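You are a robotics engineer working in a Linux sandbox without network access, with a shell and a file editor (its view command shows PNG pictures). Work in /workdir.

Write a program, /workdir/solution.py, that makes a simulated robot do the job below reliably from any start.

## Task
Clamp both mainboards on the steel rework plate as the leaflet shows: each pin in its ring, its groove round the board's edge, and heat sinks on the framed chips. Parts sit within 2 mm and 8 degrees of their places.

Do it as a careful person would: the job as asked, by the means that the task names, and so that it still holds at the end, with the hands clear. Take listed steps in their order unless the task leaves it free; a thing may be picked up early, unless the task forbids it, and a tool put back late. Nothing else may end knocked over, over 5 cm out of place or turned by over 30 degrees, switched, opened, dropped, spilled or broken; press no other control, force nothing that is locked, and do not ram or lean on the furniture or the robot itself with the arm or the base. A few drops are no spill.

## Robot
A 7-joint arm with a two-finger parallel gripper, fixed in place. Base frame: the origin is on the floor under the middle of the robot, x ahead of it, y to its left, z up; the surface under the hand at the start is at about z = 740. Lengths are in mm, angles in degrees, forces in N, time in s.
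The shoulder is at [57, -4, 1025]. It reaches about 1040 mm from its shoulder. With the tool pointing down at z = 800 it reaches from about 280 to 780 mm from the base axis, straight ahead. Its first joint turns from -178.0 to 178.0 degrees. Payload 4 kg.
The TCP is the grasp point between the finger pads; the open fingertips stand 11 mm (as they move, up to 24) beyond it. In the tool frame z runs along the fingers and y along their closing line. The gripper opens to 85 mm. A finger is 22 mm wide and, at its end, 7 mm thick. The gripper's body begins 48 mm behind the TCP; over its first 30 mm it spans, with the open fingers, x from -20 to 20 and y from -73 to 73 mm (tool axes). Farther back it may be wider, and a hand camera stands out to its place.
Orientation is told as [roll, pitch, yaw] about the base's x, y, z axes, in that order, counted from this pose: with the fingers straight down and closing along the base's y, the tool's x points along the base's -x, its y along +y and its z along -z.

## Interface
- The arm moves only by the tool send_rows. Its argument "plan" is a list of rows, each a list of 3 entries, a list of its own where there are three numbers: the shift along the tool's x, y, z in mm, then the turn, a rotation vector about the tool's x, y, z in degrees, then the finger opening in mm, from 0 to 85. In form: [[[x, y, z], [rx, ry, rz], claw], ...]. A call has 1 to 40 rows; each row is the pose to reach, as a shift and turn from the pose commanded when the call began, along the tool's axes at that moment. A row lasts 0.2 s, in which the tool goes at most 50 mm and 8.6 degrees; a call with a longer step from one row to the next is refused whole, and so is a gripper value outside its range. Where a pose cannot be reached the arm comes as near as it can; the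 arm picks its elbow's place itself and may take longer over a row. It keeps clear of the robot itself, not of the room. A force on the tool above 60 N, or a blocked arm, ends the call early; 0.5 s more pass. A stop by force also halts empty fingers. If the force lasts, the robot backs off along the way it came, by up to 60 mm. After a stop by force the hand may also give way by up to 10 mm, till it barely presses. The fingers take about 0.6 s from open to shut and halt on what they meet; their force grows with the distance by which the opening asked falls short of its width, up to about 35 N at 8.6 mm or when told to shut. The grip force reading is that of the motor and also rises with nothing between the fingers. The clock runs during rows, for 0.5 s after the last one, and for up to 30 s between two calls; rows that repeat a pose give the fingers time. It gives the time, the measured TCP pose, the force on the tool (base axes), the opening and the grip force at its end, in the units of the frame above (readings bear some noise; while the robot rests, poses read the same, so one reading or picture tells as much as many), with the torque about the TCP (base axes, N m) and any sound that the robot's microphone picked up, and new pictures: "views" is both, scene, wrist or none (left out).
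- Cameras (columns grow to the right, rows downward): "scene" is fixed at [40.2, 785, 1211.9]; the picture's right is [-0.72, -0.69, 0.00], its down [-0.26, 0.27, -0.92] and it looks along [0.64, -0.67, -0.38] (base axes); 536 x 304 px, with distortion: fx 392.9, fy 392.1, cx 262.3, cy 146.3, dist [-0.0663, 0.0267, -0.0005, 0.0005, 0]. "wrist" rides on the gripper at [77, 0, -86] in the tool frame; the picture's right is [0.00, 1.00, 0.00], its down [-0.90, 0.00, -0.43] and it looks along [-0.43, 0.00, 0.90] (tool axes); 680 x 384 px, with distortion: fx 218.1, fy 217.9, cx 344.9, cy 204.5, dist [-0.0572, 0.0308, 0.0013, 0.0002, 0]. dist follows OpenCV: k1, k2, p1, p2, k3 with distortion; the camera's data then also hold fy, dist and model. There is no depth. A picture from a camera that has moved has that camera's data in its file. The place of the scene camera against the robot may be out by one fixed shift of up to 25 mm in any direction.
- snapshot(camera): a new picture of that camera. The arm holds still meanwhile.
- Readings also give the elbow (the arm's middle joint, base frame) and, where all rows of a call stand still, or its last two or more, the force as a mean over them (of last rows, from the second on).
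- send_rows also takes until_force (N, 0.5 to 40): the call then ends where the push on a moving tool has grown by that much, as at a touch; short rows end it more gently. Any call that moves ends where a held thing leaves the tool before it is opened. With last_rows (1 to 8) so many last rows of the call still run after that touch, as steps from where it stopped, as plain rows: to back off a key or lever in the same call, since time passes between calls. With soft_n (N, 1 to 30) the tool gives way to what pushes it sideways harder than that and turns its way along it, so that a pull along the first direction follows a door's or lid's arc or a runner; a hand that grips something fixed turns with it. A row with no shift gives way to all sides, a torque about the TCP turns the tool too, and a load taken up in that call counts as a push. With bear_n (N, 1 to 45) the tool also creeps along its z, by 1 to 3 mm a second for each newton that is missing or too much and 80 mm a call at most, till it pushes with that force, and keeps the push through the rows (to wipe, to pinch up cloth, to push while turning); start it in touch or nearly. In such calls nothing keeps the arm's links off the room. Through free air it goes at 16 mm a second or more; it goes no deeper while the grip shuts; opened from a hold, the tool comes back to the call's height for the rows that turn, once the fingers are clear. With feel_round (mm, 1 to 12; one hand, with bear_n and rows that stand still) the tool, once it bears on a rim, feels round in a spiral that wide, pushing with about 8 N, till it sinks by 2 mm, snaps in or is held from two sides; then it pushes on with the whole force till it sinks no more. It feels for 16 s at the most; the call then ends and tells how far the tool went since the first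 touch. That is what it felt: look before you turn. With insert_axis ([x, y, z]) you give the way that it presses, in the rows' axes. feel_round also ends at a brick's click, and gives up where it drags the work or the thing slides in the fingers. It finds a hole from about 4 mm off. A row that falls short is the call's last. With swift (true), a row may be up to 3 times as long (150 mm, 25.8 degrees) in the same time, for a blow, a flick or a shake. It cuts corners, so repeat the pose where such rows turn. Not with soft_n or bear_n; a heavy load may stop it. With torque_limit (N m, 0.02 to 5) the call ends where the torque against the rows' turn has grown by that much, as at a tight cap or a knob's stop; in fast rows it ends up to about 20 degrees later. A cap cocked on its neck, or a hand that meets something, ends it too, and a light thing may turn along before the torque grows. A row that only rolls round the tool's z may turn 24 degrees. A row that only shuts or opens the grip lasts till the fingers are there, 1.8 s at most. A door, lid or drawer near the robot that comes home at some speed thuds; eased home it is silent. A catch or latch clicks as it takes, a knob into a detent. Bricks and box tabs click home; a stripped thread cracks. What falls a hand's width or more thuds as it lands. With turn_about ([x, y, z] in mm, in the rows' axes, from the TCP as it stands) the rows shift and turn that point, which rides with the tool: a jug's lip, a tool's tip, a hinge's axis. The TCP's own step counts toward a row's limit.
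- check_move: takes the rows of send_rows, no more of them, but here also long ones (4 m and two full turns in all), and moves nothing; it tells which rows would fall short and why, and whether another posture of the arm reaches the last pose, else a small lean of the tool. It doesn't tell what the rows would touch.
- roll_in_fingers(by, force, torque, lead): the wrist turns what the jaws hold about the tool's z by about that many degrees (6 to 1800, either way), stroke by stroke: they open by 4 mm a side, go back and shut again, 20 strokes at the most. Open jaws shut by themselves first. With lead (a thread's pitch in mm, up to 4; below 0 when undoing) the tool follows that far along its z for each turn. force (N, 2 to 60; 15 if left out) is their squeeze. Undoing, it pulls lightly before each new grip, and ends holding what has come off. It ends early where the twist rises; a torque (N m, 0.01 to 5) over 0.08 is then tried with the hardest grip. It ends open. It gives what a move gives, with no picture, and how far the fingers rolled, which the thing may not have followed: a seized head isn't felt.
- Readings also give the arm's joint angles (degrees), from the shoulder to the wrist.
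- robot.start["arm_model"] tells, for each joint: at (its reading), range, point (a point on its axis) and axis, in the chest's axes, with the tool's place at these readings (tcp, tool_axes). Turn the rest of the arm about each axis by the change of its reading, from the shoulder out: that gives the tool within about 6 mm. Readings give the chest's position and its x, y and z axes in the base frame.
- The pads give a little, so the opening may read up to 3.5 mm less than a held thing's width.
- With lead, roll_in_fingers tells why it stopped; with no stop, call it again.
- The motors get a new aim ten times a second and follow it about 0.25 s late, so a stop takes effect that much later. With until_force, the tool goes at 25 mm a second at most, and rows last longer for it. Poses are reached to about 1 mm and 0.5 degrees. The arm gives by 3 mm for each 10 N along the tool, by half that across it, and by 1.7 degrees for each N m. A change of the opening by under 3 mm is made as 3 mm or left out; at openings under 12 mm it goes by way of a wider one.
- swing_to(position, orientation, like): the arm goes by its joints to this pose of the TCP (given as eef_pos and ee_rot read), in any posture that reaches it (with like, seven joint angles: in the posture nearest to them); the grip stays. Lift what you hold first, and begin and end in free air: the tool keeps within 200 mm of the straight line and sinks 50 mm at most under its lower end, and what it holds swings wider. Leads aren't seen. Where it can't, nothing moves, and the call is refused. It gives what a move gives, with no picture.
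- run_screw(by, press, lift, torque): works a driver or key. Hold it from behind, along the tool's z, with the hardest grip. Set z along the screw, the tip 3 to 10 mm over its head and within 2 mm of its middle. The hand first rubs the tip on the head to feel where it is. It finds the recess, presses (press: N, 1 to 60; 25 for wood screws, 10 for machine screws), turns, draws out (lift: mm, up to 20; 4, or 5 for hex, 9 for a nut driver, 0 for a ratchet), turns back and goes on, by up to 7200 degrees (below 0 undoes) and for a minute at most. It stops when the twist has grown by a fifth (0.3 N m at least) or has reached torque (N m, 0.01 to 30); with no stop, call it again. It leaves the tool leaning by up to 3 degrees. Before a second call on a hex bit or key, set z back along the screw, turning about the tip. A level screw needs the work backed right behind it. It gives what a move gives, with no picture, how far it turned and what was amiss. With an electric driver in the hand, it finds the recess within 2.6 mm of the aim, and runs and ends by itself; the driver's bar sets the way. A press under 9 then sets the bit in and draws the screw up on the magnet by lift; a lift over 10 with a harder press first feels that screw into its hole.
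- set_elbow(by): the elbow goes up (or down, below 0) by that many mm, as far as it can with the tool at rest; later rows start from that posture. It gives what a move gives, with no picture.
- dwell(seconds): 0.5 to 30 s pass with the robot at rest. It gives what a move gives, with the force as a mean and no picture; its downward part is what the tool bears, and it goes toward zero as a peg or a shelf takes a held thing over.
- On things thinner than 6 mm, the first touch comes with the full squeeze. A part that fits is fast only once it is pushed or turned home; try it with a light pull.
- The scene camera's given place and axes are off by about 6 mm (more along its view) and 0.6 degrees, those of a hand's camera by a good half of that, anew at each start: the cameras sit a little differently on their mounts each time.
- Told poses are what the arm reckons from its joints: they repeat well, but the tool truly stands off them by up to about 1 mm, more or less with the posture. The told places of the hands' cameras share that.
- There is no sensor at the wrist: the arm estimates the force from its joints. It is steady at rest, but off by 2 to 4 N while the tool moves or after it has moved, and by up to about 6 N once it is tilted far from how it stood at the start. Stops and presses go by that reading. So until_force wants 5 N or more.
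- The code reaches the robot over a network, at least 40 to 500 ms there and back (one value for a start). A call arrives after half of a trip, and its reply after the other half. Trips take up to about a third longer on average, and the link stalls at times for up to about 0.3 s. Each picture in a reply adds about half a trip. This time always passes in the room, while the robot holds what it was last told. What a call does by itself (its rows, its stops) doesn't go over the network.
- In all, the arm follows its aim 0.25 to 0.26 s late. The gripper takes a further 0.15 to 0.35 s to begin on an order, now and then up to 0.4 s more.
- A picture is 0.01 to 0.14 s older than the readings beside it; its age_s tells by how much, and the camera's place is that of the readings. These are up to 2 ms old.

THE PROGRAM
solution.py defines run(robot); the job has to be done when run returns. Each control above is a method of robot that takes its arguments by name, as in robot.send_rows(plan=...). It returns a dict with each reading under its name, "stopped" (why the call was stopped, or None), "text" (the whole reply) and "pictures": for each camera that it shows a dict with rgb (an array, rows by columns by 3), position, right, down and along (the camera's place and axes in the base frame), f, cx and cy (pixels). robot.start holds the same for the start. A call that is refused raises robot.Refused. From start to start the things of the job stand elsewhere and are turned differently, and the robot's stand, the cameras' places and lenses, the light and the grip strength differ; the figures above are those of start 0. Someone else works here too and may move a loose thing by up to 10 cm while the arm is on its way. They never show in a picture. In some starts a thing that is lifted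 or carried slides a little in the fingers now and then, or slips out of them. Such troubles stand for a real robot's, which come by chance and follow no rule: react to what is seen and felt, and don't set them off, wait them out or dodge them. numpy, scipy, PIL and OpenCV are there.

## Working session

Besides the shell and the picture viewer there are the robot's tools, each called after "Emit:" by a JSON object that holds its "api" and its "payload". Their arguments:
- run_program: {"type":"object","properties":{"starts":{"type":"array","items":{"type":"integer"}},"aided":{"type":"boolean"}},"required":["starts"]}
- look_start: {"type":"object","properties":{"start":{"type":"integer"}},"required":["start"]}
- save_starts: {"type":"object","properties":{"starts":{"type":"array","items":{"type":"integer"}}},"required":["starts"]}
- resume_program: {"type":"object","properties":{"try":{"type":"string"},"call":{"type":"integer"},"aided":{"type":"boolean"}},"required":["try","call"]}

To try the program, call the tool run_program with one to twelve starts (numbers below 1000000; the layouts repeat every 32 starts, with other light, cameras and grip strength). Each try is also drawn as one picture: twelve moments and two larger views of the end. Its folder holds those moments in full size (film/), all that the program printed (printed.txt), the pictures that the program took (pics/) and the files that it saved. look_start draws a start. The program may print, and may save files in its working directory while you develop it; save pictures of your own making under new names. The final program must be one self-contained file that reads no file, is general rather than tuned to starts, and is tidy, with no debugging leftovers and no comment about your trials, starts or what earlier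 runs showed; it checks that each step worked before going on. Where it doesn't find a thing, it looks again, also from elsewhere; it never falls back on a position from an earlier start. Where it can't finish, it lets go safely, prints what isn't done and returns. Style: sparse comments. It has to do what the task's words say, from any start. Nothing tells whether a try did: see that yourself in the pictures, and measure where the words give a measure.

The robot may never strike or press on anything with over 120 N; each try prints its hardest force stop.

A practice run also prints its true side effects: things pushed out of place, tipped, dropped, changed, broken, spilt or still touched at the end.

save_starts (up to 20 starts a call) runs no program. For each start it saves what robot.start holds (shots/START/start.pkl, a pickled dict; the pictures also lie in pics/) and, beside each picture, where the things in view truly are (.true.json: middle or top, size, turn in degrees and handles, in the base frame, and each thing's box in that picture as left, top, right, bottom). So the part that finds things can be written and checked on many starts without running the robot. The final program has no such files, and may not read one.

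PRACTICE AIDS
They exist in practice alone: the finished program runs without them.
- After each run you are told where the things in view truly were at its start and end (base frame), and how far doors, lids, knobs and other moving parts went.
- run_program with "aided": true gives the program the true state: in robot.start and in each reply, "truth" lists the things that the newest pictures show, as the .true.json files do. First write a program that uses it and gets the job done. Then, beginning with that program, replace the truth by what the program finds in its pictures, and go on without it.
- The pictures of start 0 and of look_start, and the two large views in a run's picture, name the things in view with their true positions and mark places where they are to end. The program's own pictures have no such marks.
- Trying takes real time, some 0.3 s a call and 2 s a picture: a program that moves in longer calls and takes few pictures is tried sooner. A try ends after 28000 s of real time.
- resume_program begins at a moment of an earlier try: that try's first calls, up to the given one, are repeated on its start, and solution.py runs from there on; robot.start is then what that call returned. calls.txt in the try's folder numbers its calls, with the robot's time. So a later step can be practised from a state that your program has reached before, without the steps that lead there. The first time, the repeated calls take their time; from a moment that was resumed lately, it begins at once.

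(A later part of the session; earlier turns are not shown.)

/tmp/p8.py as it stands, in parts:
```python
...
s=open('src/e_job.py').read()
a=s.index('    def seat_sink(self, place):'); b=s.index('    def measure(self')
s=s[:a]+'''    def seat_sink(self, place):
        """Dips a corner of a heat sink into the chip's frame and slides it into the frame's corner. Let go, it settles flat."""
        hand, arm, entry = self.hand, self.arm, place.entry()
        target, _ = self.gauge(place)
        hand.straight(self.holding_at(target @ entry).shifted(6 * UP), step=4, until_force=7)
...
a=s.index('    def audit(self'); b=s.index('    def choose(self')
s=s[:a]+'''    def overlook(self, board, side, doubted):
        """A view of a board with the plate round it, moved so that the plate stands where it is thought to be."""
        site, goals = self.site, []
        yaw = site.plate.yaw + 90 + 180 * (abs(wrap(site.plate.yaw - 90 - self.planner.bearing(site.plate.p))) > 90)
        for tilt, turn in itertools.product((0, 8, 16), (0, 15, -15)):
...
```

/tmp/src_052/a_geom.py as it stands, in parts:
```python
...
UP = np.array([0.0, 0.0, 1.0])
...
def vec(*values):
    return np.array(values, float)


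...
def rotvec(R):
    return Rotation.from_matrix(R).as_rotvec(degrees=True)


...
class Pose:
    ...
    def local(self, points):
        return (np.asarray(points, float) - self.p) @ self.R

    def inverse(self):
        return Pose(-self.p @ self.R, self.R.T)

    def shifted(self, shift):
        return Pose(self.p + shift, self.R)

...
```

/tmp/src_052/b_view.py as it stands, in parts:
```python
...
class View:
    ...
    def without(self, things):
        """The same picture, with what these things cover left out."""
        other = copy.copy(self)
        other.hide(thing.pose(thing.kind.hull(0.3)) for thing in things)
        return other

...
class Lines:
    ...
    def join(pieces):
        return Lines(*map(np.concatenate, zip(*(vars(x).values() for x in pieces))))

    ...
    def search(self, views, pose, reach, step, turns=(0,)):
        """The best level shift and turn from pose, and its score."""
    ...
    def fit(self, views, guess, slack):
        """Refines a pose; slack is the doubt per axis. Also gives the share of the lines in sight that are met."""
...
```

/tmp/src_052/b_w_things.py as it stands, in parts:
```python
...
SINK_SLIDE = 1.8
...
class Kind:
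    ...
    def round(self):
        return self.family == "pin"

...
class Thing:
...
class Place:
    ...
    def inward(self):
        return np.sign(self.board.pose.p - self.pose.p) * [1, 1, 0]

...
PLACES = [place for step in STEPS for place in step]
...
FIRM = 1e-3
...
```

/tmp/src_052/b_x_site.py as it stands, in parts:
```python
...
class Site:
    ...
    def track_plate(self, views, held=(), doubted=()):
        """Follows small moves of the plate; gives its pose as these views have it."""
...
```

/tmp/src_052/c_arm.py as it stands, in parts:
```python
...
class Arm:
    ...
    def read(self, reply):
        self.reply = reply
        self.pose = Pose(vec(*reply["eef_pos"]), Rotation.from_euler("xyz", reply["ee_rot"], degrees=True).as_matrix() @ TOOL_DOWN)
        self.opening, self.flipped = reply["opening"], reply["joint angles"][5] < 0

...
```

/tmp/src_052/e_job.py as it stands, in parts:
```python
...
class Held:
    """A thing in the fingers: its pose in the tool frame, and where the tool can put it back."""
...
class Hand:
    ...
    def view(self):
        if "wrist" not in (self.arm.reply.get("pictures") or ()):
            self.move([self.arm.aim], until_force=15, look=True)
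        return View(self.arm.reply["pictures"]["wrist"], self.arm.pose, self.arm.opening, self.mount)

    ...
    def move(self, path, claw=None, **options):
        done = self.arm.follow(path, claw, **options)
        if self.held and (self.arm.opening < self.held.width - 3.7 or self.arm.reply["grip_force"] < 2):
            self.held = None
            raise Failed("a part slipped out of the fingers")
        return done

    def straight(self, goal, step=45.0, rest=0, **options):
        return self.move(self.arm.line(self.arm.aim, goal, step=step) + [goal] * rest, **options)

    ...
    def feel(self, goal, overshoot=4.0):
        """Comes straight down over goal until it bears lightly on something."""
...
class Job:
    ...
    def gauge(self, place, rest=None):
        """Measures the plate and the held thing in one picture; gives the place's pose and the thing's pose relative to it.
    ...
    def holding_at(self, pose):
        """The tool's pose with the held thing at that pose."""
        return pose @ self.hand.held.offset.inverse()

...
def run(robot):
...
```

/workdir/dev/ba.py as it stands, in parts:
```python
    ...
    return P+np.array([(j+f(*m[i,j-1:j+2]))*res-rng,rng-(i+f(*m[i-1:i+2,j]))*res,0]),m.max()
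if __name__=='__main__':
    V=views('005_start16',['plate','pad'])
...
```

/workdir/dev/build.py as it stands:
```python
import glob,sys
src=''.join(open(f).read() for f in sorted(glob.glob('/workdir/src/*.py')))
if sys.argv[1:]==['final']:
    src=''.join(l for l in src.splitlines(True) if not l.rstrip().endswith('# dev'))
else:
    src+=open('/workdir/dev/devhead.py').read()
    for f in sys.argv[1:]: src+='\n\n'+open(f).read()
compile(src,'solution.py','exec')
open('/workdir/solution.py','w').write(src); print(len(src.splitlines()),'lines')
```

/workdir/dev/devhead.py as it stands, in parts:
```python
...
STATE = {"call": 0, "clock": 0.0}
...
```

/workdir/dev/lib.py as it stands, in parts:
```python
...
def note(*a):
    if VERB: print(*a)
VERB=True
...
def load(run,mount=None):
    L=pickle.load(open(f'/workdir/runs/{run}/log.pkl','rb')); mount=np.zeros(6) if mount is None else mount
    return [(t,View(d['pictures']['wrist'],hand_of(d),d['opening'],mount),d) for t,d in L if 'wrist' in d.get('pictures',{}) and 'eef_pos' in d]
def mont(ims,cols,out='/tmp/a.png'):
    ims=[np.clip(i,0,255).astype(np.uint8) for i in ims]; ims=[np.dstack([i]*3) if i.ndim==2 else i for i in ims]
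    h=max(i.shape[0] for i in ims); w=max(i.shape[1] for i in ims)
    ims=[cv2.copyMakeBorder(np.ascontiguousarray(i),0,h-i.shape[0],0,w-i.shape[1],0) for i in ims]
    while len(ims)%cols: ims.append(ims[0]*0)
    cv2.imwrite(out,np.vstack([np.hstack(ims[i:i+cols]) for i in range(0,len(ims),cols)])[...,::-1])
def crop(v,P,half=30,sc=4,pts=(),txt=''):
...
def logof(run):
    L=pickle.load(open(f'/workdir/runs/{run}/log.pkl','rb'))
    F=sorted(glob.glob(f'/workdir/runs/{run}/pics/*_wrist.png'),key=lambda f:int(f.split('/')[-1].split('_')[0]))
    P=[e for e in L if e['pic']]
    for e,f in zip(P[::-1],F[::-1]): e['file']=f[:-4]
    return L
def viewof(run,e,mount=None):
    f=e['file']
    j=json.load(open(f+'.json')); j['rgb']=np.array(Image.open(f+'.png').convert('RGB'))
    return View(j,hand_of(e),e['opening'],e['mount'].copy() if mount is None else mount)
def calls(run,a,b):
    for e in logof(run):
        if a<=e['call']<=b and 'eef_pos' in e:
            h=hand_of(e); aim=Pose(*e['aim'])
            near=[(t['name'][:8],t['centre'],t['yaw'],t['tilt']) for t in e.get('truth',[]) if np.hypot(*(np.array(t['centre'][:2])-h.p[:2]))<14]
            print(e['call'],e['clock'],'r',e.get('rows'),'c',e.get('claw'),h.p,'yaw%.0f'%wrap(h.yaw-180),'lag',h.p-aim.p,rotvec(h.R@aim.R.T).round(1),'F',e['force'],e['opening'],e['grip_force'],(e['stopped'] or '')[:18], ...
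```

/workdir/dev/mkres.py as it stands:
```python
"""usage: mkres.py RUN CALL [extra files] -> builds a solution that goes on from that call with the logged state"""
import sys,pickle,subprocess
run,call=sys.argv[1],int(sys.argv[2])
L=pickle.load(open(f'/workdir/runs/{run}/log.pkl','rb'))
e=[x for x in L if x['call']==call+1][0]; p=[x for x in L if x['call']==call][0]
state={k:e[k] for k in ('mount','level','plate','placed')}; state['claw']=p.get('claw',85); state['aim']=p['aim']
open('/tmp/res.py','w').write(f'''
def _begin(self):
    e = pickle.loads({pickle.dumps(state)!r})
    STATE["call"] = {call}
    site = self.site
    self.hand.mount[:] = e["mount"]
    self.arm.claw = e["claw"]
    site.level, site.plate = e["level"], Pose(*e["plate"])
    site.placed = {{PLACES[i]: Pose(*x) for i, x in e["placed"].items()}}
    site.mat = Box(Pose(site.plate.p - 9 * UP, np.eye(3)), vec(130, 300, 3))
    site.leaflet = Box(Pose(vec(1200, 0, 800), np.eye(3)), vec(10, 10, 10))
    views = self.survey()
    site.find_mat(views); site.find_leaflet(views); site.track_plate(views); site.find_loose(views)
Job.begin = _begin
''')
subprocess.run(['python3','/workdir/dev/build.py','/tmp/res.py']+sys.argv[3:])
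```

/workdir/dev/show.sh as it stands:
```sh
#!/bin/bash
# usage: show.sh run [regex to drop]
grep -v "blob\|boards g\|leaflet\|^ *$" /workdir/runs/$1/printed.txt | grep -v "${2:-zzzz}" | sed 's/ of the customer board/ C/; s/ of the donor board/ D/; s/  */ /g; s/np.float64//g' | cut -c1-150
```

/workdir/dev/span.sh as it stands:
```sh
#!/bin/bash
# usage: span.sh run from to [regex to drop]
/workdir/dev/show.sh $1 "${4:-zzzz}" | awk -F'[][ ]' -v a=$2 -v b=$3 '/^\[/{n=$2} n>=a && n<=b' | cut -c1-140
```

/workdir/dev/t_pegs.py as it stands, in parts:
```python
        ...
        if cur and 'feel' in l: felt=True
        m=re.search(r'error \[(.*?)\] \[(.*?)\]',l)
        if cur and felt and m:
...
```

```bash
cd /workdir && python3 dev/hist.py 052 7 | cut -c1-480; grep -n -B1 -A32 "^class Place" src/b_w_things.py; sed -n '/^PLATE_SIZE/,/^RINGS/p' src/b_w_things.py | tail -32
```

```text
052_start109 257 customer board#1 (-0.7 -0.8)>(-0.9 -0.1) by red pin C; 257 large C#1 (0.2 -0.3)>(-0.5 0.4) by red pin C; 288 customer board#1 (-0.8 -0.0)>(-1.4 -0.1) by small C; 288 blue pin C#2 (0.7 1.1)>(1.5 0.9) by small C; 288 large C#1 (-0.2 -0.1)>(-0.8 -0.1) by small C; 308 customer board#1 (-1.4 0.0)>(-0.6 -0.0) by blue pin C; 308 large C#1 (-0.3 -0.2)>(0.6 -0.0) by blue pin C
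052_start110 192 donor board#1 (0.5 0.2)>(0.4 -0.6) by red pin D; 262 red pin D#1 (-0.1 0.1)>(2.9 0.8) by large D; 279 donor board#1 (0.3 0.3)>(0.3 -0.6) by red pin D; 279 large D#1 (-0.1 0.3)>(-0.0 -0.5) by red pin D; 296 large D#1 (-0.0 -0.5)>(-0.5 0.2) by small D; 298 large C#1 (-0.2 0.2)>(0.4 -0.2) by small D; 298 small C#1 (-0.6 0.5)>(0.4 0.2) by small D
052_start111 264 red pin C#2 (0.6 0.0)>(2.4 0.0) by large C; 284 customer board#1 (-0.2 -0.4)>(-0.7 0.3) by red pin C; 284 large C#1 (0.1 -0.2)>(-0.3 0.6) by red pin C; 286 large C#1 (-0.3 0.6)>(0.3 -0.2) by red pin C; 297 large C#1 (0.3 -0.2)>(0.7 0.3) by red pin C; 318 large C#1 (0.7 0.3)>(0.0 0.4) by small C; 350 donor board#1 (0.3 0.2)>(-0.0 -0.4) by small D
052_start112 242 red pin C#2 (0.1 -0.3)>(3.5 0.4) by large C; 273 customer board#1 (-0.2 -0.4)>(-1.0 -0.1) by small C; 273 blue pin C#2 (0.2 0.2)>(1.2 0.2) by small C; 273 large C#1 (0.0 -0.3)>(-0.7 -0.1) by small C; 290 red pin D#1 (0.7 0.1)>(2.9 -0.4) by large D; 308 donor board#1 (0.2 0.5)>(0.4 -0.3) by red pin D; 308 large D#1 (-0.0 0.4)>(-0.2 -0.8) by red pin D
052_start113 252 customer board#1 (-0.3 -0.1)>(-0.9 0.5) by small C; 252 large C#1 (-0.1 -0.2)>(-0.6 0.3) by small C; 270 donor board#1 (0.2 -0.3)>(0.1 0.5) by large D; 270 red pin D#1 (0.1 -0.3)>(1.2 -0.3) by large D; 288 large D#1 (-0.2 0.9)>(-0.1 -0.1) by small D; 290 large C#1 (-0.6 0.3)>(-0.1 -0.4) by small D; 290 small C#1 (-1.0 1.0)>(-0.2 0.2) by small D
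052_start114 274 customer board#1 (-0.2 0.4)>(-1.0 0.6) by small C; 274 blue pin C#2 (0.2 -0.7)>(2.8 -1.6) by small C; 274 red pin C#1 (0.8 -0.3)>(1.9 0.0) by small C; 274 large C#1 (0.2 -0.7)>(-0.6 -0.5) by small C; 276 large C#1 (-0.6 -0.5)>(0.3 -0.7) by small C; 293 customer board#1 (-1.0 0.5)>(-0.4 0.3) by blue pin C; 293 red pin C#1 (1.8 0.1)>(0.6 -0.1) by blue pin C
052_start115 104 customer board#1 (-0.5 0.1)>(0.0 -0.3) by blue pin C; 182 donor board#1 (0.8 -0.4)>(0.1 -0.3) by blue pin D; 255 red pin C#2 (0.9 0.5)>(3.9 0.2) by large C; 323 large D#1 (0.1 0.7)>(0.2 -0.1) by small D; 325 small C#1 (-0.8 -0.2)>(-0.2 0.1) by small D
052_start116 316 customer board#1 (-0.3 -0.4)>(-0.8 0.2) by small C; 316 blue pin C#2 (0.2 0.1)>(3.8 -0.1) by small C; 316 large C#1 (0.4 -0.2)>(0.0 0.3) by small C; 318 large C#1 (0.0 0.3)>(0.4 -0.6) by small C; 334 large C#1 (0.4 -0.6)>(0.7 -1.5) by blue pin C; 334 small C#1 (-0.2 0.5)>(0.5 0.4) by blue pin C; 416 red pin D#2 (0.6 -0.1)>(1.7 -0.2) by small D
052_start117 188 donor board#1 (0.2 0.2)>(0.1 -0.4) by red pin D; 239 red pin C#1 (0.2 -0.3)>(1.5 0.0) by small C; 270 donor board#1 (0.1 -0.4)>(0.1 0.4) by large D; 270 red pin D#1 (0.1 0.1)>(3.1 -0.2) by large D; 288 red pin D#1 (3.1 -0.3)>(0.7 0.3) by blue pin D; 302 donor board#1 (0.2 0.3)>(0.2 -0.5) by red pin D; 302 large D#1 (0.0 0.1)>(0.0 -0.7) by red pin D
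052_start118 191 donor board#1 (0.2 0.1)>(0.2 -0.6) by red pin D; 256 large C#1 (-0.0 -1.0)>(-0.3 -0.2) by small C; 307 small C#1 (-0.7 0.3)>(-0.0 0.2) by small D
052_start119 209 customer board#1 (-0.8 0.6)>(-0.4 -0.3) by red pin C; 209 blue pin C#1 (0.2 0.4)>(3.2 0.5) by red pin C; 225 customer board#1 (-0.4 -0.3)>(-1.0 0.7) by blue pin C; 225 red pin C#1 (0.9 0.9)>(4.4 1.0) by blue pin C; 228 red pin C#1 (4.4 1.0)>(3.9 1.4) by blue pin C; 247 customer board#1 (-1.1 0.6)>(0.3 -0.1) by blue pin C
052_start128 246 customer board#1 (-0.2 -0.2)>(-0.8 0.8) by small C; 246 red pin C#1 (0.1 0.2)>(1.2 0.4) by small C; 246 large C#1 (0.4 -0.2)>(-0.4 0.7) by small C; 302 red pin D#1 (0.8 0.4)>(3.9 0.3) by large D; 337 large C#1 (-0.4 0.7)>(0.2 -0.3) by small D; 337 small C#1 (-0.8 1.3)>(-0.2 0.2) by small D
49-@dataclass(eq=False)
50:class Place:
51-    """Where a thing belongs, in the plate's frame. A pin's x points away from its board."""
52-    name: str
53-    kind: Kind
54-    pose: Pose
55-    board: "Place" = None
56-
57-    @property
58-    def inward(self):
59-        return np.sign(self.board.pose.p - self.pose.p) * [1, 1, 0]
60-
61-    def entry(self):
62-        """How the thing is set down before it is slid home, relative to its place: a pin outside its ring,
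63-        a heat sink leant onto one corner, which keeps the fingers off the pins."""
64-        if self.kind.family != "sink":
65-            return Pose(vec(8 * self.kind.round, 0, 0), np.eye(3))
66-        corner, R = (self.inward - UP) * self.kind.size / 2, spin(14 * unit(np.cross(UP, self.inward)))
67-        return Pose(corner - R @ corner - SINK_SLIDE * self.inward, R)
68-
69-
70-def sink_kind(width):
71-    fins, along = width * FIN_PITCH * vec(-1.5, -0.5, 0.5, 1.5), width * np.linspace(-0.35, 0.35, 5)
72-    lines = [Lines.of(lattice(fins, along, [5.5]), vec(1, 0, 0), BRIGHT, width * FIN_PITCH / 2)]
73-    for s in (-1, 1):
74-        lines.append(Lines.of(lattice(np.r_[fins - 0.25, fins + 0.25], [s * width / 2], [5.5]), vec(0, -s, 0), WARM, 0.9, True))
75-        lines.append(Lines.of(lattice([s * width / 2], along, [5.5]), vec(-s, 0, 0), WARM, 0.9, True))
76-    return Kind("copper", "sink", vec(width, width, 11), Lines.join(lines))
77-
78-
79-PINS = {colour: Kind(colour, "pin", vec(15, 15, 16), Lines.ring(8 * UP, 3.65, WHITE, 1.8)) for colour in ("red", "blue", "yellow")}
80-LARGE, SMALL = sink_kind(16), sink_kind(11)
81-WARM_KINDS = [LARGE, SMALL, PINS["yellow"]]
82-
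PLATE_SIZE = vec(224, 136, 6)
PEGS = dict(zip(BOARDS, ([(17.3, 28.7), (-16.2, -28.2)], [(-17.2, 23.8), (16.5, -28.5)])))
RINGS = [Lines.ring(place.pose.p * [1, 1, 0], 8.67, {"red": RED, "blue": BLUE, "yellow": WARM}[place.kind.colour], 1.4)
```

```bash
cd /workdir && diff /tmp/src_039/d_plan.py src/d_plan.py | cut -c1-190 | grep -v "^---" | head -24; for f in a_geom b_view b_w_things b_x_site c_arm; do diff /tmp/src_039/$f.py src/$f.py | cut -c1-170 | grep -v "^---"; done; for r in 039 041 052; do echo $r; python3 dev/hist.py $r 40 | tr ';' '\n' | grep "pin .*by \(large\|small\)" | sed 's/^[0-9_a-z]* //' | cut -c1-70 | awk '{print}' | wc -l; done
```

```text
27c27
< GRIPS = {"board": ({90: 0, 270: 0, 0: 5, 180: 5}, range(-24, 25, 4), (4.6, 3.7, 2.8, 1.9, 1), (0, -13, 13, -26, 26)),
> GRIPS = {"board": ({90: 0, 270: 0, 0: 5, 180: 5}, range(-24, 25, 4), (4.6, 3.7), (0, -13, 13, -26, 26)),
97c97,98
<             grip = Grip.of(kind, rz(side) @ spin([0, lean, 0]) @ TOOL_DOWN, reach, shift * rz(side)[:, 0])
>             corner = 9 * abs(np.tan(np.radians(lean))) * (kind.family == "board")  # a leaning fingertip's corner reaches deeper
>             grip = Grip.of(kind, rz(side) @ spin([0, lean, 0]) @ TOOL_DOWN, reach - corner, shift * rz(side)[:, 0])
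168a170,196
>     @staticmethod
>     def pushes(start, base):
>         """The side pushed toward and a board's path: straight on for a bit or to the base's edge, or in a curve."""
>         skew = np.clip(wrap(base.pose.yaw - start.yaw, 90), -35, 35)
>         for side in range(0, 360, 90):
>             ahead = rz(side)[:, 0]
>             way = start.R @ ahead @ base.pose.R
>             brink = min(((base.half - 8 - np.sign(way) * base.pose.local(start.p)) / (abs(way) + 1e-6))[:2])
>             curves = [(brink, 0)] if side % 180 else [(max(1.6 * abs(turn), 15), turn) for turn in (skew, -35, 35)]
>             for run, turn in curves + [(22, 0), (50, 0)]:
>                 if 2 < run <= brink:
>                     yield side, [start.shifted(-3 * start.R @ ahead)] + curve(start, run * ahead, turn)
> 
>     def pusher(self, kind, side, path, base, fixed, boxes):
>         """The fingers' place on the base behind a board, for pushing it along the path toward that side, or None."""
>         deep, wide, _ = abs(kind.size @ rz(side)).round()
139,146c139,143
< 
< def level_path(*stops):
<     """Level poses through the stops, about 5 mm or degrees apart, without the first."""
<     path = []
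<     for a, b in zip(stops, stops[1:]):
<         turn = wrap(b.yaw - a.yaw)
<         n = 1 + int(np.linalg.norm(b.p - a.p) + abs(turn)) // 5
<         path += [Pose(a.p + t * (b.p - a.p), rz(a.yaw + t * turn)) for t in np.arange(1, n + 1) / n]
> def curve(start, shift, turn):
>     """Poses about 3 mm apart from start on, which go by shift along their own axes while they turn evenly."""
>     path, n = [start], 1 + int(np.linalg.norm(shift) / 3)
>     for _ in range(n):
>         path.append(path[-1].nudged(np.r_[shift, 0, 0, turn] / n))
44a45,48
>     def inside(self, points):
>         """How far the points lie inside the outline, seen from above."""
>         return (self.half - abs(self.pose.local(points)))[..., :2].min(-1)
> 
46c50
<         return (abs(self.pose.local(points)[..., :2]) < self.half[:2] + grown).all(-1)
>         return self.inside(points) > -grown
039
10
041
14
052
23
```

```bash
cd /workdir && dev/span.sh 052_start110 246 262 | cut -c1-130; python3 - <<'E' 2>&1 | cut -c1-170
exec(open('dev/lib.py').read())
calls('052_start110',251,262)
E
```

```text
[248 578] upright yellow [676.6 336.94 754.6 ] dz 0.33 share 0.28 coloured 0.65
[248 578] recognise copper 16.0 [677.63 336.77 751.77] up [0. 0. 1.] miss 0.18/0.29 margin 3.60 views 3
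[248 578] == large heat sink D copper 16.0 [677.63 336.77 751.77] True
[248 578] plan [ 3. 0. 24.82] yaw -59 12 2
[249 581] in sight 0.47
[251 585] gripped 15.9 22.8 [-0.03 0.31 0.5 ]
[253 590] plate moved [ 0.2 -0.02 -0.1 ] [-0.14 0.18 -0.16] share [0.9]
[253 590] held share 0.75
[253 590] gauge in hand [ 1.08 -0. 0. ] error [ 0.93 3.49 24.62] [ -9.89 -10.06 0.11]
[256 596] feel -0.26 -0.26 [-0.8, -1.5, 3.7]
[257 597] plate moved [-0.11 0.18 0.02] [-0.09 0.18 0.01] share [0.84]
[257 597] held share 0.90
[257 597] gauge in hand [-0.08 -0.06 -0.36] error [ 1.67 -1.63 2.58] [-9.9 -9.95 0.01]
[257 597] short [3.34 3.31 0. ]
[258 600] plate moved [-0.09 0.03 0.32] [-0.16 0.23 0.04] share [0.8]
[258 600] held share 0.90
[258 600] gauge in hand [-0.06 -0.01 -0.06] error [-2.04 1.28 2.58] [ -9.9 -10.05 -0.03]
[258 600] short [-0.36 0.4 0. ]
[261 607] plate moved [-0.07 -0.5 0.13] [-0. 0.11 0.04] share [0.87]
[262 609] plate moved [ 0.01 0.07 -0.1 ] [-0.02 0.04 0.03] share [0.95]
[262 609] audit donor board [0.3 0.27 0.02] [-0.01 0.06 -0.53] share 0.85
[262 609] audit blue pin D [0.64 0.31 0.04] [-0. 0. 0.] share 1.00
[262 609] audit blue pin D [ 0.71 -0.91 0.09] [-0. -0. -0.] share 1.00
[262 609] audit red pin D [2.88 0.81 0.06] [-0. 0. 0.] share 1.00
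[262 609] audit red pin D [0.84 0.28 0.02] [-0. 0. -0.] share 1.00
[262 609] audit large heat sink D [-0.23 0.82 0.05] [-0.06 -0.19 -0.62] share 1.00
251 584.7 r 2 c 11.0 [675.8 339.2 776.1] yaw121 lag [-0.28 -0.14 -0.5 ] [0.  0.1 0.2] F [1.6, -0.2, -0.1] 15.9 22.8  
252 586.6 r 6 c 11.0 [676.2 339.3 810.7] yaw121 lag [ 0.18 -0.01  0.6 ] [-0.  -0.   0.1] F [0.6, -0.8, -0.7] 15.9 23.4  
253 589.8 r 12 c 11.0 [597.1   8.9 812.3] yaw-176 lag [-1.45 -0.19 -0.17] [-0.   0.2 -0. ] F [0.6, -0.4, 0.0] 15.9 23.2  []
254 591.8 r 5 c 11.0 [597.1  13.3 795.9] yaw-176 lag [-0.03  0.28 -0.36] [-0.   0.2  0.1] F [1.3, 0.1, 0.4] 15.9 22.8  
255 595.0 r 14 c 11.0 [596.7  13.3 790. ] yaw-176 lag [-0.43  0.28  3.74] [-0.   0.2  0. ] F [0.1, -1.4, 0.9] 15.9 22.6 stopped in row 13: 
256 596.4 r 3 c 11.0 [596.8  13.3 790. ] yaw-176 lag [-0.33  0.28  2.2 ] [-0.   0.1  0. ] F [-0.8, -1.5, 3.7] 15.9 23.3  []
257 597.4 r 1 c 11.0 [596.2  13.8 790. ] yaw-176 lag [-0.6  0.5 -0.3] [-0.   0.1  0. ] F [0.4, -1.3, 0.2] 15.9 23.2  []
258 599.8 r 7 c 11.0 [600.2  11.  790.2] yaw-176 lag [-0.1   0.84 -0.1 ] [-0.   0.2  0. ] F [-0.1, -1.5, 0.0] 15.9 23.5  []
259 601.6 r 2 c 18.0 [600.3  11.  790.2] yaw-176 lag [-0.    0.84 -0.1 ] [-0.   0.2  0. ] F [0.0, -1.6, 0.0] 18.0 0.0  
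260 603.1 r 4 c 18.0 [599.4   7.4 807.8] yaw-176 lag [-1.01  0.12 -0.3 ] [0. 0. 0.] F [0.0, 0.8, -0.4] 18.0 0.0  
261 607.0 r 16 c 85.0 [547.2  32.5 808. ] yaw93 lag [ 0.02  0.7  -0.27] [-0.1 -0.2 -0.1] F [1.0, 0.5, -0.4] 85.3 0.1  []
262 608.9 r 5 c 85.0 [676.5  39.3 808.1] yaw93 lag [-0.49 -0.24 -0.17] [ 0.1  0.  -0.1] F [0.6, 0.1, 0.6] 85.3 0.1  []
```

```bash
cd /workdir && sed -n '/^BOARDS/,/^PLATE_SIZE/p' src/b_w_things.py | cut -c1-200; grep -n "SINK_SLIDE =" src/*.py; cat > dev/kick.py <<'E'
exec(open('/workdir/dev/lib.py').read()); VERB=False
def kickpics(run,cs,pin,half=42):
    L={e['call']:e for e in logof(run)}; ims=[]
    for c in cs:
        e=L[c]; v=viewof(run,e); pl=Pose(*L[c+1]['plate']); P=pl@PLACES[pin].pose
        ring=P(np.c_[3.65*np.cos(np.arange(12)/12*6.283),3.65*np.sin(np.arange(12)/12*6.283),np.full(12,8)])
        ims.append(crop(v,P(vec(-12,0,8)),half,4,[ring],'%s %d'%(run[-3:],c)))
    return ims
E
python3 - <<'E'
exec(open('/workdir/dev/kick.py').read())
for i,p in enumerate(PLACES): print(i,p.name,p.pose.p,round(p.pose.yaw))
mont(kickpics('052_start110',(253,257,258,261),9),4)
E
```

```text
BOARDS = [place for place in PLACES if place.kind.family == "board"]
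PLATE_SIZE = vec(224, 136, 6)
src/b_w_things.py:6:SINK_SLIDE = 1.8
0 customer board [-55.4   0.    5.7] 0
1 donor board [55.4  0.   5.7] 0
2 yellow pin of the customer board [-28.33  15.75   8.  ] 0
3 blue pin of the customer board [-28.33 -15.75   8.  ] 0
4 blue pin of the customer board [-82.47   2.     8.  ] 180
5 red pin of the customer board [-61.4  38.7   8. ] 90
6 red pin of the customer board [-51.4 -38.7   8. ] -90
7 blue pin of the donor board [82.47  6.    8.  ] 0
8 blue pin of the donor board [28.33  0.    8.  ] 180
9 red pin of the donor board [61.4 38.7  8. ] 90
10 red pin of the donor board [ 50.4 -38.7   8. ] -90
11 large heat sink of the customer board [-61.4   15.    11.35] 0
12 small heat sink of the customer board [-47.4  -20.    11.35] 0
13 large heat sink of the donor board [ 59.4  -16.    11.35] 0
14 small heat sink of the donor board [63.4  21.   11.35] 0
```

View /tmp/a.png

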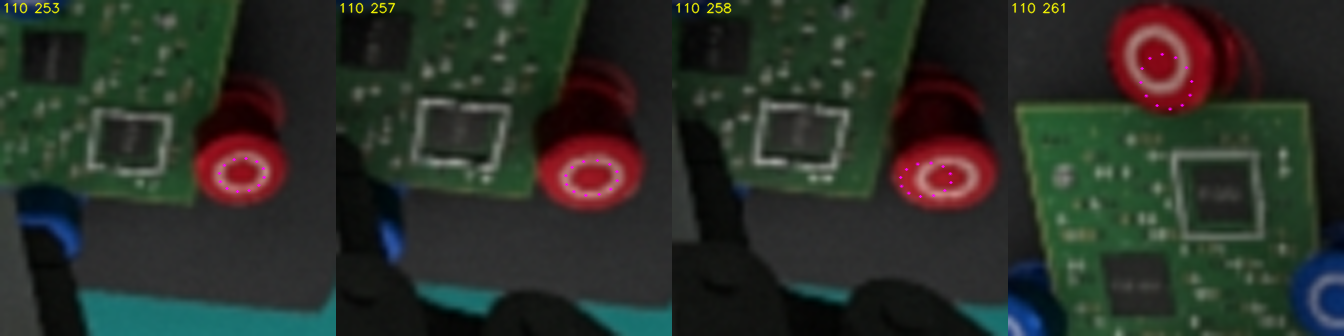

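```bash
cd /workdir && cat > /tmp/x1.py <<'E'
def _probe(self, place, tag):
    site=self.site; view=self.hand.view(); held=self.hand.held
    things=[Thing(held.kind, self.arm.pose @ held.offset)] if held else []
    pl=site.track_plate([view], things, doubted=[p for p in PLACES if place.board in (p,p.board)])
    v=view.without(things); out=[]
    for p in (place.board, PLACES[9]):
        k=p.kind; pose=k.top.search([v], pl @ site.placed[p], 5, 0.5)[0]
        pose,share=k.top.fit([v],pose,[1,1,FIRM,FIRM,FIRM,FIRM] if k.round else [1,1,FIRM,2,2,2])
        e=(pl @ p.pose).inverse() @ pose; out+=[e.p[:2]]+([rotvec(e.R)] if not k.round else [])
    tr=[(t['name'][:5],t['centre'][2],t['tilt']) for t in self.arm.reply.get('truth',[]) if t['name'][:5] in('donor','large')]
    note('PROBE',tag,*out,pl.local(self.arm.pose.p),self.arm.reply['force'],tr)
def _seat_sink(self, place):
    hand, arm, entry = self.hand, self.arm, place.entry()
    target, _ = self.gauge(place); _probe(self,place,'hover')
    hand.straight(self.holding_at(target @ entry).shifted(6 * UP), step=4, until_force=7)
    hand.feel(self.holding_at(target @ entry)); _probe(self,place,'felt')
    hand.move([Pose(arm.pose.p + 0.3 * UP, arm.aim.R)], until_force=15, look=True)
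    target, error = self.gauge(place, entry.p[2])
    short = (SINK_SLIDE + 0.5 - (error.p - entry.p) * place.inward) * [1, 1, 0]; _probe(self,place,'up')
    hand.straight(arm.aim.shifted(target.R @ (place.inward * (short-[1.6,1.6,0]))), step=0.8, rest=1, until_force=9, look=True)
    for k in range(9):
        _probe(self,place,'%.1f'%(-1.1+0.3*k))
        hand.straight(arm.aim.shifted(target.R @ (place.inward * 0.3)), step=0.8, rest=1, until_force=9, look=True)
    raise SystemExit
Job.seat_sink=_seat_sink
_w=Job.work
def _work(self):
    try: _w(self)
    except SystemExit: pass
Job.work=_work
Job.withdraw=lambda self: None
E
python3 dev/mkres.py 052_start110 244 /tmp/x1.py; grep -n "^\[24[0-5] " runs/052_start110/printed.txt | cut -c1-100 | tail -4
```

```text
1866 lines
364:[245 570]    audit red pin of the customer board [ 0.59 -0.22 -0.05] [0. 0. 0.] share 1.00
365:[245 570]    audit large heat sink of the customer board [-0.25  0.25 -0.12] [-0.09  0.44 -1.59]
366:[245 570]    audit small heat sink of the customer board [-0.59  0.52 -0.15] [-0.51 -0.53 -1.78]
367:[245 570] == large heat sink of the donor board copper 16.0 [677.94 337.15 754.27] False
```

Emit:
{"api": "resume_program", "payload": {"try": "052_start110", "call": 244, "aided": true}}

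```text
start 110: the program ran to its end; ended at 625 s after 26 calls; force stops 0; side effects: bh sink2 is still touched; picture: runs/053_start110/film.png
truly, at the start (base frame, mm): customer mainboard middle [715.0, 185.0, 756.0], turned -90.0 degrees; donor mainboard middle [715.0, 280.0, 756.0], turned -90.0 degrees; steel rework plate middle [656.0, 3.0, 753.0], turned -177.0 degrees; red clamp pin middle [607.0, 141.0, 754.0], turned 54.0 degrees; red clamp pin middle [606.0, 107.0, 754.0], turned 126.0 degrees; blue clamp pin middle [451.0, 20.0, 748.0], turned -176.0 degrees; blue clamp pin middle [602.0, -289.0, 754.0], turned -163.0 degrees; yellow clamp pin middle [642.0, -285.0, 754.0], turned -169.0 degrees; red clamp pin middle [545.0, -137.0, 754.0], turned 65.0 degrees; red clamp pin middle [752.0, -126.0, 754.0], turned 137.0 degrees; blue clamp pin middle [726.0, 112.0, 754.0], turned -76.0 degrees; blue clamp pin middle [477.0, -197.0, 748.0], turned 136.0 degrees; large heat sink middle [698.0, 234.0, 751.0], turned -117.0 degrees; small heat sink middle [509.0, -8.0, 751.0], turned -76.0 degrees; large heat sink middle [677.0, 336.0, 751.0], turned 121.0 degrees; small heat sink middle [494.0, 320.0, 751.0], turned 0.0 degrees
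truly, at the end (base frame, mm): customer mainboard middle [713.0, 6.0, 758.0], turned -177.0 degrees; donor mainboard middle [602.0, 0.0, 758.0], turned -177.0 degrees; steel rework plate middle [658.0, 4.0, 753.0], turned -177.0 degrees; red clamp pin middle [605.0, 40.0, 760.0], turned 56.0 degrees; red clamp pin middle [707.0, 45.0, 760.0], turned 130.0 degrees; blue clamp pin middle [741.0, 6.0, 760.0], turned -174.0 degrees; blue clamp pin middle [630.0, 1.0, 760.0], turned -56.0 degrees; yellow clamp pin middle [686.0, -10.0, 760.0], turned -62.0 degrees; red clamp pin middle [598.0, -39.0, 760.0], turned 83.0 degrees; red clamp pin middle [722.0, -32.0, 760.0], turned -75.0 degrees; blue clamp pin middle [684.0, 21.0, 760.0], turned -43.0 degrees; blue clamp pin middle [575.0, -7.0, 760.0], turned -116.0 degrees; large heat sink middle [720.0, -8.0, 763.0], turned -179.0 degrees; small heat sink middle [705.0, 26.0, 763.0], turned 2.0 degrees; large heat sink middle [599.0, 14.0, 766.0], turned 4.0 degrees; small heat sink middle [494.0, 320.0, 751.0], turned 0.0 degrees
```

```bash
cd /workdir && grep "PROBE\|==\|Trace\|Error\|Look" runs/053_start110/printed.txt | cut -c1-210 | head -40
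```

```text
[248 580] == large heat sink of the donor board copper 16.0 [677.69 337.14 754.27] False
[251 590] == large heat sink of the donor board copper 16.0 [678.21 336.4  751.77] True
[256 604] PROBE hover [ 0.08 -0.64] [ 0.42  0.43 -0.04] [-0.09  0.37] [59.64 -9.58 60.81] [0.5, -0.3, 0.5] [('donor', 758.0, 0), ('large', 763.0, 0), ('large', 789.0, 14)]
[259 611] PROBE felt [ 0.01 -0.45] [-0.57  0.22 -0.76] [-0.03  0.36] [ 59.98 -13.06  38.54] [-1.3, 0.1, 4.3] [('donor', 758.0, 0), ('large', 763.0, 0), ('large', 766.0, 14)]
[260 612] PROBE up [ 0.04 -0.4 ] [-0.44  0.3  -0.56] [0.06 0.39] [ 59.99 -12.96  38.59] [0.0, 0.1, 0.8] [('donor', 758.0, 0), ('large', 763.0, 0), ('large', 766.0, 14)]
[261 613] PROBE -1.1 [ 0.1  -0.54] [ 0.17 -0.18 -0.4 ] [-0.11  0.21] [ 58.98 -12.04  38.49] [0.2, 0.4, 0.6] [('donor', 758.0, 0), ('large', 763.0, 0), ('large', 766.0, 14)]
[262 615] PROBE -0.8 [ 0.05 -0.49] [-0.04 -0.17 -0.59] [-0.05  0.23] [ 58.96 -11.88  38.48] [0.1, 0.2, 0.5] [('donor', 758.0, 0), ('large', 763.0, 0), ('large', 766.0, 14)]
[263 616] PROBE -0.5 [ 0.04 -0.53] [-0.   -0.2  -0.64] [-0.08  0.22] [ 58.95 -11.92  38.48] [0.1, 0.1, 0.3] [('donor', 758.0, 0), ('large', 763.0, 0), ('large', 766.0, 14)]
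[264 617] PROBE -0.2 [-0.03 -0.64] [ 0.37  0.24 -0.61] [-0.18  0.27] [ 58.44 -11.32  38.03] [0.3, 0.3, 0.5] [('donor', 758.0, 0), ('large', 763.0, 0), ('large', 766.0, 14)]
[265 618] PROBE 0.1 [ 0.07 -0.63] [ 0.18  0.07 -0.59] [-0.17  0.27] [ 58.41 -11.29  38.04] [0.3, 0.4, 0.4] [('donor', 758.0, 0), ('large', 763.0, 0), ('large', 766.0, 14)]
[266 620] PROBE 0.4 [-0.04 -0.36] [ 0.35  0.12 -0.08] [0.03 0.23] [ 58.04 -10.67  38.26] [0.6, 1.1, 0.4] [('donor', 758.0, 0), ('large', 763.0, 0), ('large', 766.0, 14)]
[267 621] PROBE 0.7 [-0.02 -0.38] [ 0.13 -0.02 -0.26] [-0.03  0.23] [ 58.03 -10.61  38.23] [0.6, 1.4, 0.3] [('donor', 758.0, 0), ('large', 763.0, 0), ('large', 766.0, 14)]
[268 622] PROBE 1.0 [-0.07 -0.3 ] [ 0.2  -0.22 -0.25] [0.1  0.14] [ 57.85 -10.52  38.25] [-0.8, 2.2, 0.8] [('donor', 758.0, 0), ('large', 763.0, 0), ('large', 766.0, 14)]
[269 624] PROBE 1.3 [-0.22  0.05] [ 0.15  0.09 -0.08] [0.51 0.2 ] [ 57.84 -10.3   38.39] [-0.9, 2.0, 0.7] [('donor', 758.0, 0), ('large', 763.0, 0), ('large', 766.0, 14)]
```

```bash
cd /workdir && cat > dev/sinks.py <<'E'
exec(open('/workdir/dev/lib.py').read()); VERB=False
import re
FAR={11:(6,),12:(5,4),13:(9,),14:(10,8)}
def collect(runs):
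  rows=[]
  for d in sorted(x for r in runs for x in glob.glob(f'/workdir/runs/{r}_*')):
    run=d.split('/')[-1]; L={e['call']:e for e in pickle.load(open(d+'/log.pkl','rb'))}
    lines=open(d+'/printed.txt').read().split('\n'); cur=None; ev=[]
    for l in lines:
        m=re.match(r'\[(\d+) \d+\]\s+(.*)',l)
        if not m: continue
        c,t=int(m.group(1)),m.group(2); A=lambda s:np.array(s.split(),float)
        if t.startswith('=='):
            cur=next((i for i in range(11,15) if t.startswith('== '+PLACES[i].name)),None)
            if cur: ev.append(dict(run=run,i=cur,g=[],aud=[],L=L))
        elif cur and t.startswith('gauge'): x=re.findall(r'\[(.*?)\]',t); ev[-1]['g'].append((c,A(x[0]),A(x[1]),A(x[2])))
        elif cur and t.startswith('plan'): ev[-1]['plan']=t
        elif cur and t.startswith('audit'): ev[-1]['aud'].append((c,t[6:t.index('[')].strip(),A(re.findall(r'\[(.*?)\]',t)[0])))
    for e in ev:
        if len(e['g'])<3 or not e['aud']: continue
        c0=e['g'][1][0]; placed=L[c0]['placed']; b=PLACES.index(PLACES[e['i']].board)
        grp=[j for j in range(15) if (j in placed or j==e['i']) and (j==b or PLACES[j].board is PLACES[b])]
        aud=[a for a in e['aud'] if a[0]==e['aud'][0][0]]
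        if len(aud)!=len(grp): continue
        e['before']={j:PLACES[j].pose.local(placed[j][0]) for j in grp if j in placed}; e['after']={j:a[2] for j,a in zip(grp,aud)}; e['b']=b
        e['kick']={j:np.linalg.norm((e['after'][j]-e['before'][j])[:2]) for j in grp if PLACES[j].kind.round}
        rows.append(e)
  return rows
if __name__=='__main__':
  rows=collect(sys.argv[1:]); print(len(rows),Counter((e['i'],max(e['kick'].values())>1.5) for e in rows))
  for want in (True,False):
    print('kick',want); T=[]
    for e in rows:
        j=max(e['kick'],key=e['kick'].get)
        if (e['kick'][j]>1.5)!=want: continue
        P=PLACES[e['i']]; g=e['g']; L=e['L']; inw=P.inward[:2]
        if not want: j=FAR[e['i']][0]
        slack=e['before'][j][0]-PLACES[j].pose.R[:,0]@e['before'][e['b']] if j in e['before'] else np.nan
        over=(g[-1][2]-P.entry().p)[:2]*inw-1.8
        bm=(e['after'][e['b']]-e['before'][e['b']])[:2]*inw
        dz=L[g[-1][0]]['eef_pos'][2]-L[g[1][0]]['eef_pos'][2]
        lift=L[g[1][0]]['eef_pos'][2]-L[g[1][0]-1]['eef_pos'][2]
        T.append([slack,*over,*bm,dz,lift,len(g)])
        if want: print(e['run'][:3],e['run'][9:],e['i'],'pin',j,'%.1f'%e['kick'][j],'slack %.1f'%slack,'over',over,'board',bm,'dz %.1f lift %.1f'%(dz,lift),len(g),e['plan'][5:26])
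    print(np.nanmean(T,0),np.nanstd(T,0))
E
python3 dev/sinks.py 036 037 039 041 052 | cut -c1-170
```

```text
221 Counter({(12, np.False_): 51, (14, np.False_): 51, (11, np.False_): 50, (13, np.False_): 46, (13, np.True_): 8, (14, np.True_): 5, (11, np.True_): 5, (12, np.True_): 
kick True
036 37 14 pin 10 2.8 slack 1.2 over [1.09 0.7 ] board [0.01 0.63] dz -0.1 lift 0.0 4 [ 0.   0.  26.7] yaw 
036 43 13 pin 9 2.8 slack 0.6 over [0.48 0.26] board [-0.32  0.59] dz 0.1 lift 0.0 3 [ 3.    0.   24.82] y
037 66 11 pin 6 3.2 slack 0.6 over [0.06 0.37] board [-0.11  0.61] dz 0.7 lift 0.0 3 [-0.    0.   24.82] y
037 66 13 pin 9 2.3 slack 0.5 over [0.39 0.98] board [0.08 0.88] dz 0.2 lift 0.0 3 [ 3.    0.   24.82] y
037 74 11 pin 6 2.6 slack 0.5 over [0.46 0.62] board [-0.    0.47] dz 0.0 lift 0.0 4 [ 0.    3.   24.82] y
037 83 12 pin 4 1.6 slack 0.1 over [0.65 0.61] board [0.97 0.4 ] dz 0.2 lift 0.0 3 [ 3.  -0.  26.7] yaw 
037 85 14 pin 10 2.2 slack 0.6 over [0.14 0.81] board [0.07 0.78] dz 0.2 lift 0.1 3 [ 0.   0.  26.7] yaw 
039 94 12 pin 4 3.5 slack 0.2 over [0.51 0.5 ] board [0.79 0.45] dz 0.3 lift 0.0 3 [ 3.  -0.  26.7] yaw 
039 94 13 pin 9 3.0 slack 0.6 over [0.64 0.49] board [-0.03  0.17] dz -0.2 lift 0.0 3 [ 3.    0.   24.82] y
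041 98 12 pin 5 3.0 slack 0.6 over [0.25 0.19] board [0.42 1.05] dz 0.0 lift 0.1 4 [ 3.  -0.  26.7] yaw 
041 99 14 pin 10 3.6 slack 0.4 over [0.3 0.8] board [0.04 0.69] dz 0.6 lift 0.0 3 [ 0.   0.  26.7] yaw 
052 109 13 pin 9 3.1 slack 0.4 over [0.89 0.41] board [-0.08  0.29] dz 0.0 lift 0.0 3 [ 3.    0.   24.82] y
052 110 13 pin 9 3.0 slack 0.3 over [0.86 0.1 ] board [0.07 0.58] dz 0.2 lift 0.0 3 [ 3.    0.   24.82] y
052 111 11 pin 6 1.7 slack 0.4 over [0.9  0.02] board [0.12 0.22] dz 0.0 lift 0.0 4 [-0.    0.   24.82] y
052 111 14 pin 10 1.7 slack 0.5 over [0.55 0.65] board [0.35 0.59] dz -0.1 lift 0.0 4 [-3.  -0.  26.7] yaw 
052 112 11 pin 6 3.5 slack 0.2 over [0.53 0.51] board [0.1  0.51] dz -0.2 lift 0.0 4 [-0.    0.   24.82] y
052 112 13 pin 9 2.2 slack 0.4 over [0.33 0.28] board [-0.15  0.22] dz -0.1 lift 0.0 3 [ 3.    0.   24.82] y
052 114 12 pin 4 2.8 slack -0.0 over [1.43 0.82] board [0.84 0.13] dz 0.5 lift 0.1 5 [ 3.  -0.  26.7] yaw 
052 115 11 pin 6 3.0 slack 0.4 over [ 0.42 -0.01] board [-0.05 -0.06] dz 0.3 lift 0.0 4 [-0.    0.   24.82] y
052 116 12 pin 4 3.6 slack -0.1 over [0.46 0.23] board [0.56 0.7 ] dz 0.1 lift 0.0 3 [-0.   0.  26.7] yaw 
052 116 14 pin 10 3.2 slack 0.4 over [0.61 0.2 ] board [0.24 0.02] dz -0.1 lift 0.0 4 [-3.  -0.  26.7] yaw 
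052 117 13 pin 9 3.0 slack 0.5 over [0.32 0.46] board [0.03 0.79] dz 0.3 lift 0.1 3 [ 3.    0.   25.82] y
052 128 13 pin 9 3.1 slack 0.6 over [ 0.39 -0.12] board [-0.08  0.48] dz 0.1 lift 0.0 4 [ 3.    0.   25.82] y
[0.42 0.55 0.43 0.17 0.49 0.13 0.02 3.48] [0.25 0.31 0.29 0.33 0.28 0.24 0.04 0.58]
kick False
[0.71 0.45 0.34 0.17 0.26 0.08 0.03 3.55] [0.31 0.28 0.38 0.25 0.26 0.27 0.11 0.53]
```

```bash
cd /workdir && cat > dev/mkslide.py <<'E'
"""usage: mkslide.py RUN CALL SINK PIN 'python code using hand, arm, move(shift, step), probe(tag), D (the original slide), inw, R'"""
import sys,pickle,subprocess
run,call,sink,pin,code=sys.argv[1],int(sys.argv[2]),int(sys.argv[3]),int(sys.argv[4]),sys.argv[5]
L={x['call']:x for x in pickle.load(open(f'/workdir/runs/{run}/log.pkl','rb'))}
e,p=L[call+1],L[call]
state={k:e[k] for k in ('mount','level','plate','placed','held')}; state['claw']=p['claw']; state['aim']=p['aim']; state['next']=e['aim']
open('/tmp/res.py','w').write(f'''
def _work(self):
    e = pickle.loads({pickle.dumps(state)!r}); STATE["call"] = {call}
    site, hand, arm, place = self.site, self.hand, self.arm, PLACES[{sink}]
    hand.mount[:] = e["mount"]; arm.claw = e["claw"]; arm.aim = Pose(*e["aim"])
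    site.level, site.plate = e["level"], Pose(*e["plate"])
    site.placed = {{PLACES[i]: Pose(*x) for i, x in e["placed"].items()}}
    hand.held = Held(place.kind, Pose(*e["held"][2:]), int(place.kind.size[0]), arm.aim)
    D = e["next"][0] - e["aim"][0]; R = site.plate.R; inw = R @ place.inward
    def probe(tag):
        view = hand.view(); held = hand.held
        things = [Thing(held.kind, arm.pose @ held.offset)] if held else []
        pl = site.track_plate([view], things, doubted=[p for p in PLACES if place.board in (p, p.board)])
        v = view.without(things); out = []
        for p in (place.board, PLACES[{pin}]):
            k = p.kind; pose = k.top.search([v], pl @ site.placed[p], 5, 0.5)[0]
            pose, share = k.top.fit([v], pose, [1,1,FIRM,FIRM,FIRM,FIRM] if k.round else [1,1,FIRM,2,2,2])
            x = (pl @ p.pose).inverse() @ pose; out += [x.p[:2]] + ([rotvec(x.R)] if not k.round else [])
        note("PROBE", tag, *out, pl.local(arm.pose.p), arm.reply["force"])
    def move(shift, step=0.8, **k):
        hand.straight(arm.aim.shifted(shift), step=step, rest=1, look=True, **(k or dict(until_force=9))); probe("")
    probe("start")
''' + ''.join('    '+l+'\n' for l in code.split('\n')) + 'Job.work = _work\n')
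subprocess.run(['python3','/workdir/dev/build.py','/tmp/res.py'])
E
python3 dev/mkslide.py 052_start110 257 13 9 'move(D)
for k in range(3): move(0.4*inw)'
```

```text
1844 lines
```

Emit:
{"api": "resume_program", "payload": {"try": "052_start110", "call": 257}}

```text
start 110: the program ran to its end; ended at 604 s after 4 calls; force stops 0; side effects: bh sink2 is still touched; picture: runs/054_start110/film.png
truly, at the start (base frame, mm): customer mainboard middle [715.0, 185.0, 756.0], turned -90.0 degrees; donor mainboard middle [715.0, 280.0, 756.0], turned -90.0 degrees; steel rework plate middle [656.0, 3.0, 753.0], turned -177.0 degrees; red clamp pin middle [607.0, 141.0, 754.0], turned 54.0 degrees; red clamp pin middle [606.0, 107.0, 754.0], turned 126.0 degrees; blue clamp pin middle [451.0, 20.0, 748.0], turned -176.0 degrees; blue clamp pin middle [602.0, -289.0, 754.0], turned -163.0 degrees; yellow clamp pin middle [642.0, -285.0, 754.0], turned -169.0 degrees; red clamp pin middle [545.0, -137.0, 754.0], turned 65.0 degrees; red clamp pin middle [752.0, -126.0, 754.0], turned 137.0 degrees; blue clamp pin middle [726.0, 112.0, 754.0], turned -76.0 degrees; blue clamp pin middle [477.0, -197.0, 748.0], turned 136.0 degrees; large heat sink middle [698.0, 234.0, 751.0], turned -117.0 degrees; small heat sink middle [509.0, -8.0, 751.0], turned -76.0 degrees; large heat sink middle [677.0, 336.0, 751.0], turned 121.0 degrees; small heat sink middle [494.0, 320.0, 751.0], turned 0.0 degrees
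truly, at the end (base frame, mm): customer mainboard middle [713.0, 6.0, 758.0], turned -177.0 degrees; donor mainboard middle [602.0, 0.0, 758.0], turned -177.0 degrees; steel rework plate middle [658.0, 4.0, 753.0], turned -177.0 degrees; red clamp pin middle [605.0, 40.0, 760.0], turned 56.0 degrees; red clamp pin middle [707.0, 46.0, 760.0], turned 130.0 degrees; blue clamp pin middle [741.0, 6.0, 760.0], turned -174.0 degrees; blue clamp pin middle [630.0, 1.0, 760.0], turned -56.0 degrees; yellow clamp pin middle [686.0, -10.0, 760.0], turned -62.0 degrees; red clamp pin middle [599.0, -42.0, 760.0], turned 83.0 degrees; red clamp pin middle [722.0, -32.0, 760.0], turned -75.0 degrees; blue clamp pin middle [684.0, 21.0, 760.0], turned -43.0 degrees; blue clamp pin middle [575.0, -7.0, 760.0], turned -116.0 degrees; large heat sink middle [720.0, -8.0, 763.0], turned -179.0 degrees; small heat sink middle [705.0, 26.0, 763.0], turned 2.0 degrees; large heat sink middle [599.0, 15.0, 766.0], turned -176.0 degrees; small heat sink middle [494.0, 320.0, 751.0], turned 0.0 degrees
```

```bash
cd /workdir && grep "PROBE\|==\|Trace\|Error\|Look" runs/054_start110/printed.txt | cut -c1-210 | head -40
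```

```text
[257 0] PROBE start [-0.09 -0.62] [ 0.14  0.19 -0.47] [-0.15  0.14] [ 61.19 -13.76  37.6 ] [0.4, -1.3, 0.2]
[258 600] PROBE  [-0.06 -0.27] [-0.16  0.09 -0.35] [2.8  1.02] [ 57.59 -10.74  37.81] [-0.3, -1.6, 0.0]
[259 601] PROBE  [-0.39 -0.03] [ 0.04  0.57 -0.14] [2.79 1.17] [ 57.4  -10.45  37.74] [-1.5, -1.0, 0.5]
[260 602] PROBE  [-0.33  0.18] [-0.23  0.36 -0.34] [2.78 1.11] [ 57.19 -10.21  37.87] [-2.1, -0.3, 0.4]
[261 604] PROBE  [-0.35  0.19] [-0.18  0.43 -0.29] [2.78 1.16] [ 57.31 -10.2   37.84] [-2.0, -0.3, 0.4]
```

```bash
cd /workdir && python3 dev/mkslide.py 052_start110 257 13 9 'move(D+0.4*inw,0.2)
move(0.4*inw,0.2)'
```

```text
1844 lines
```

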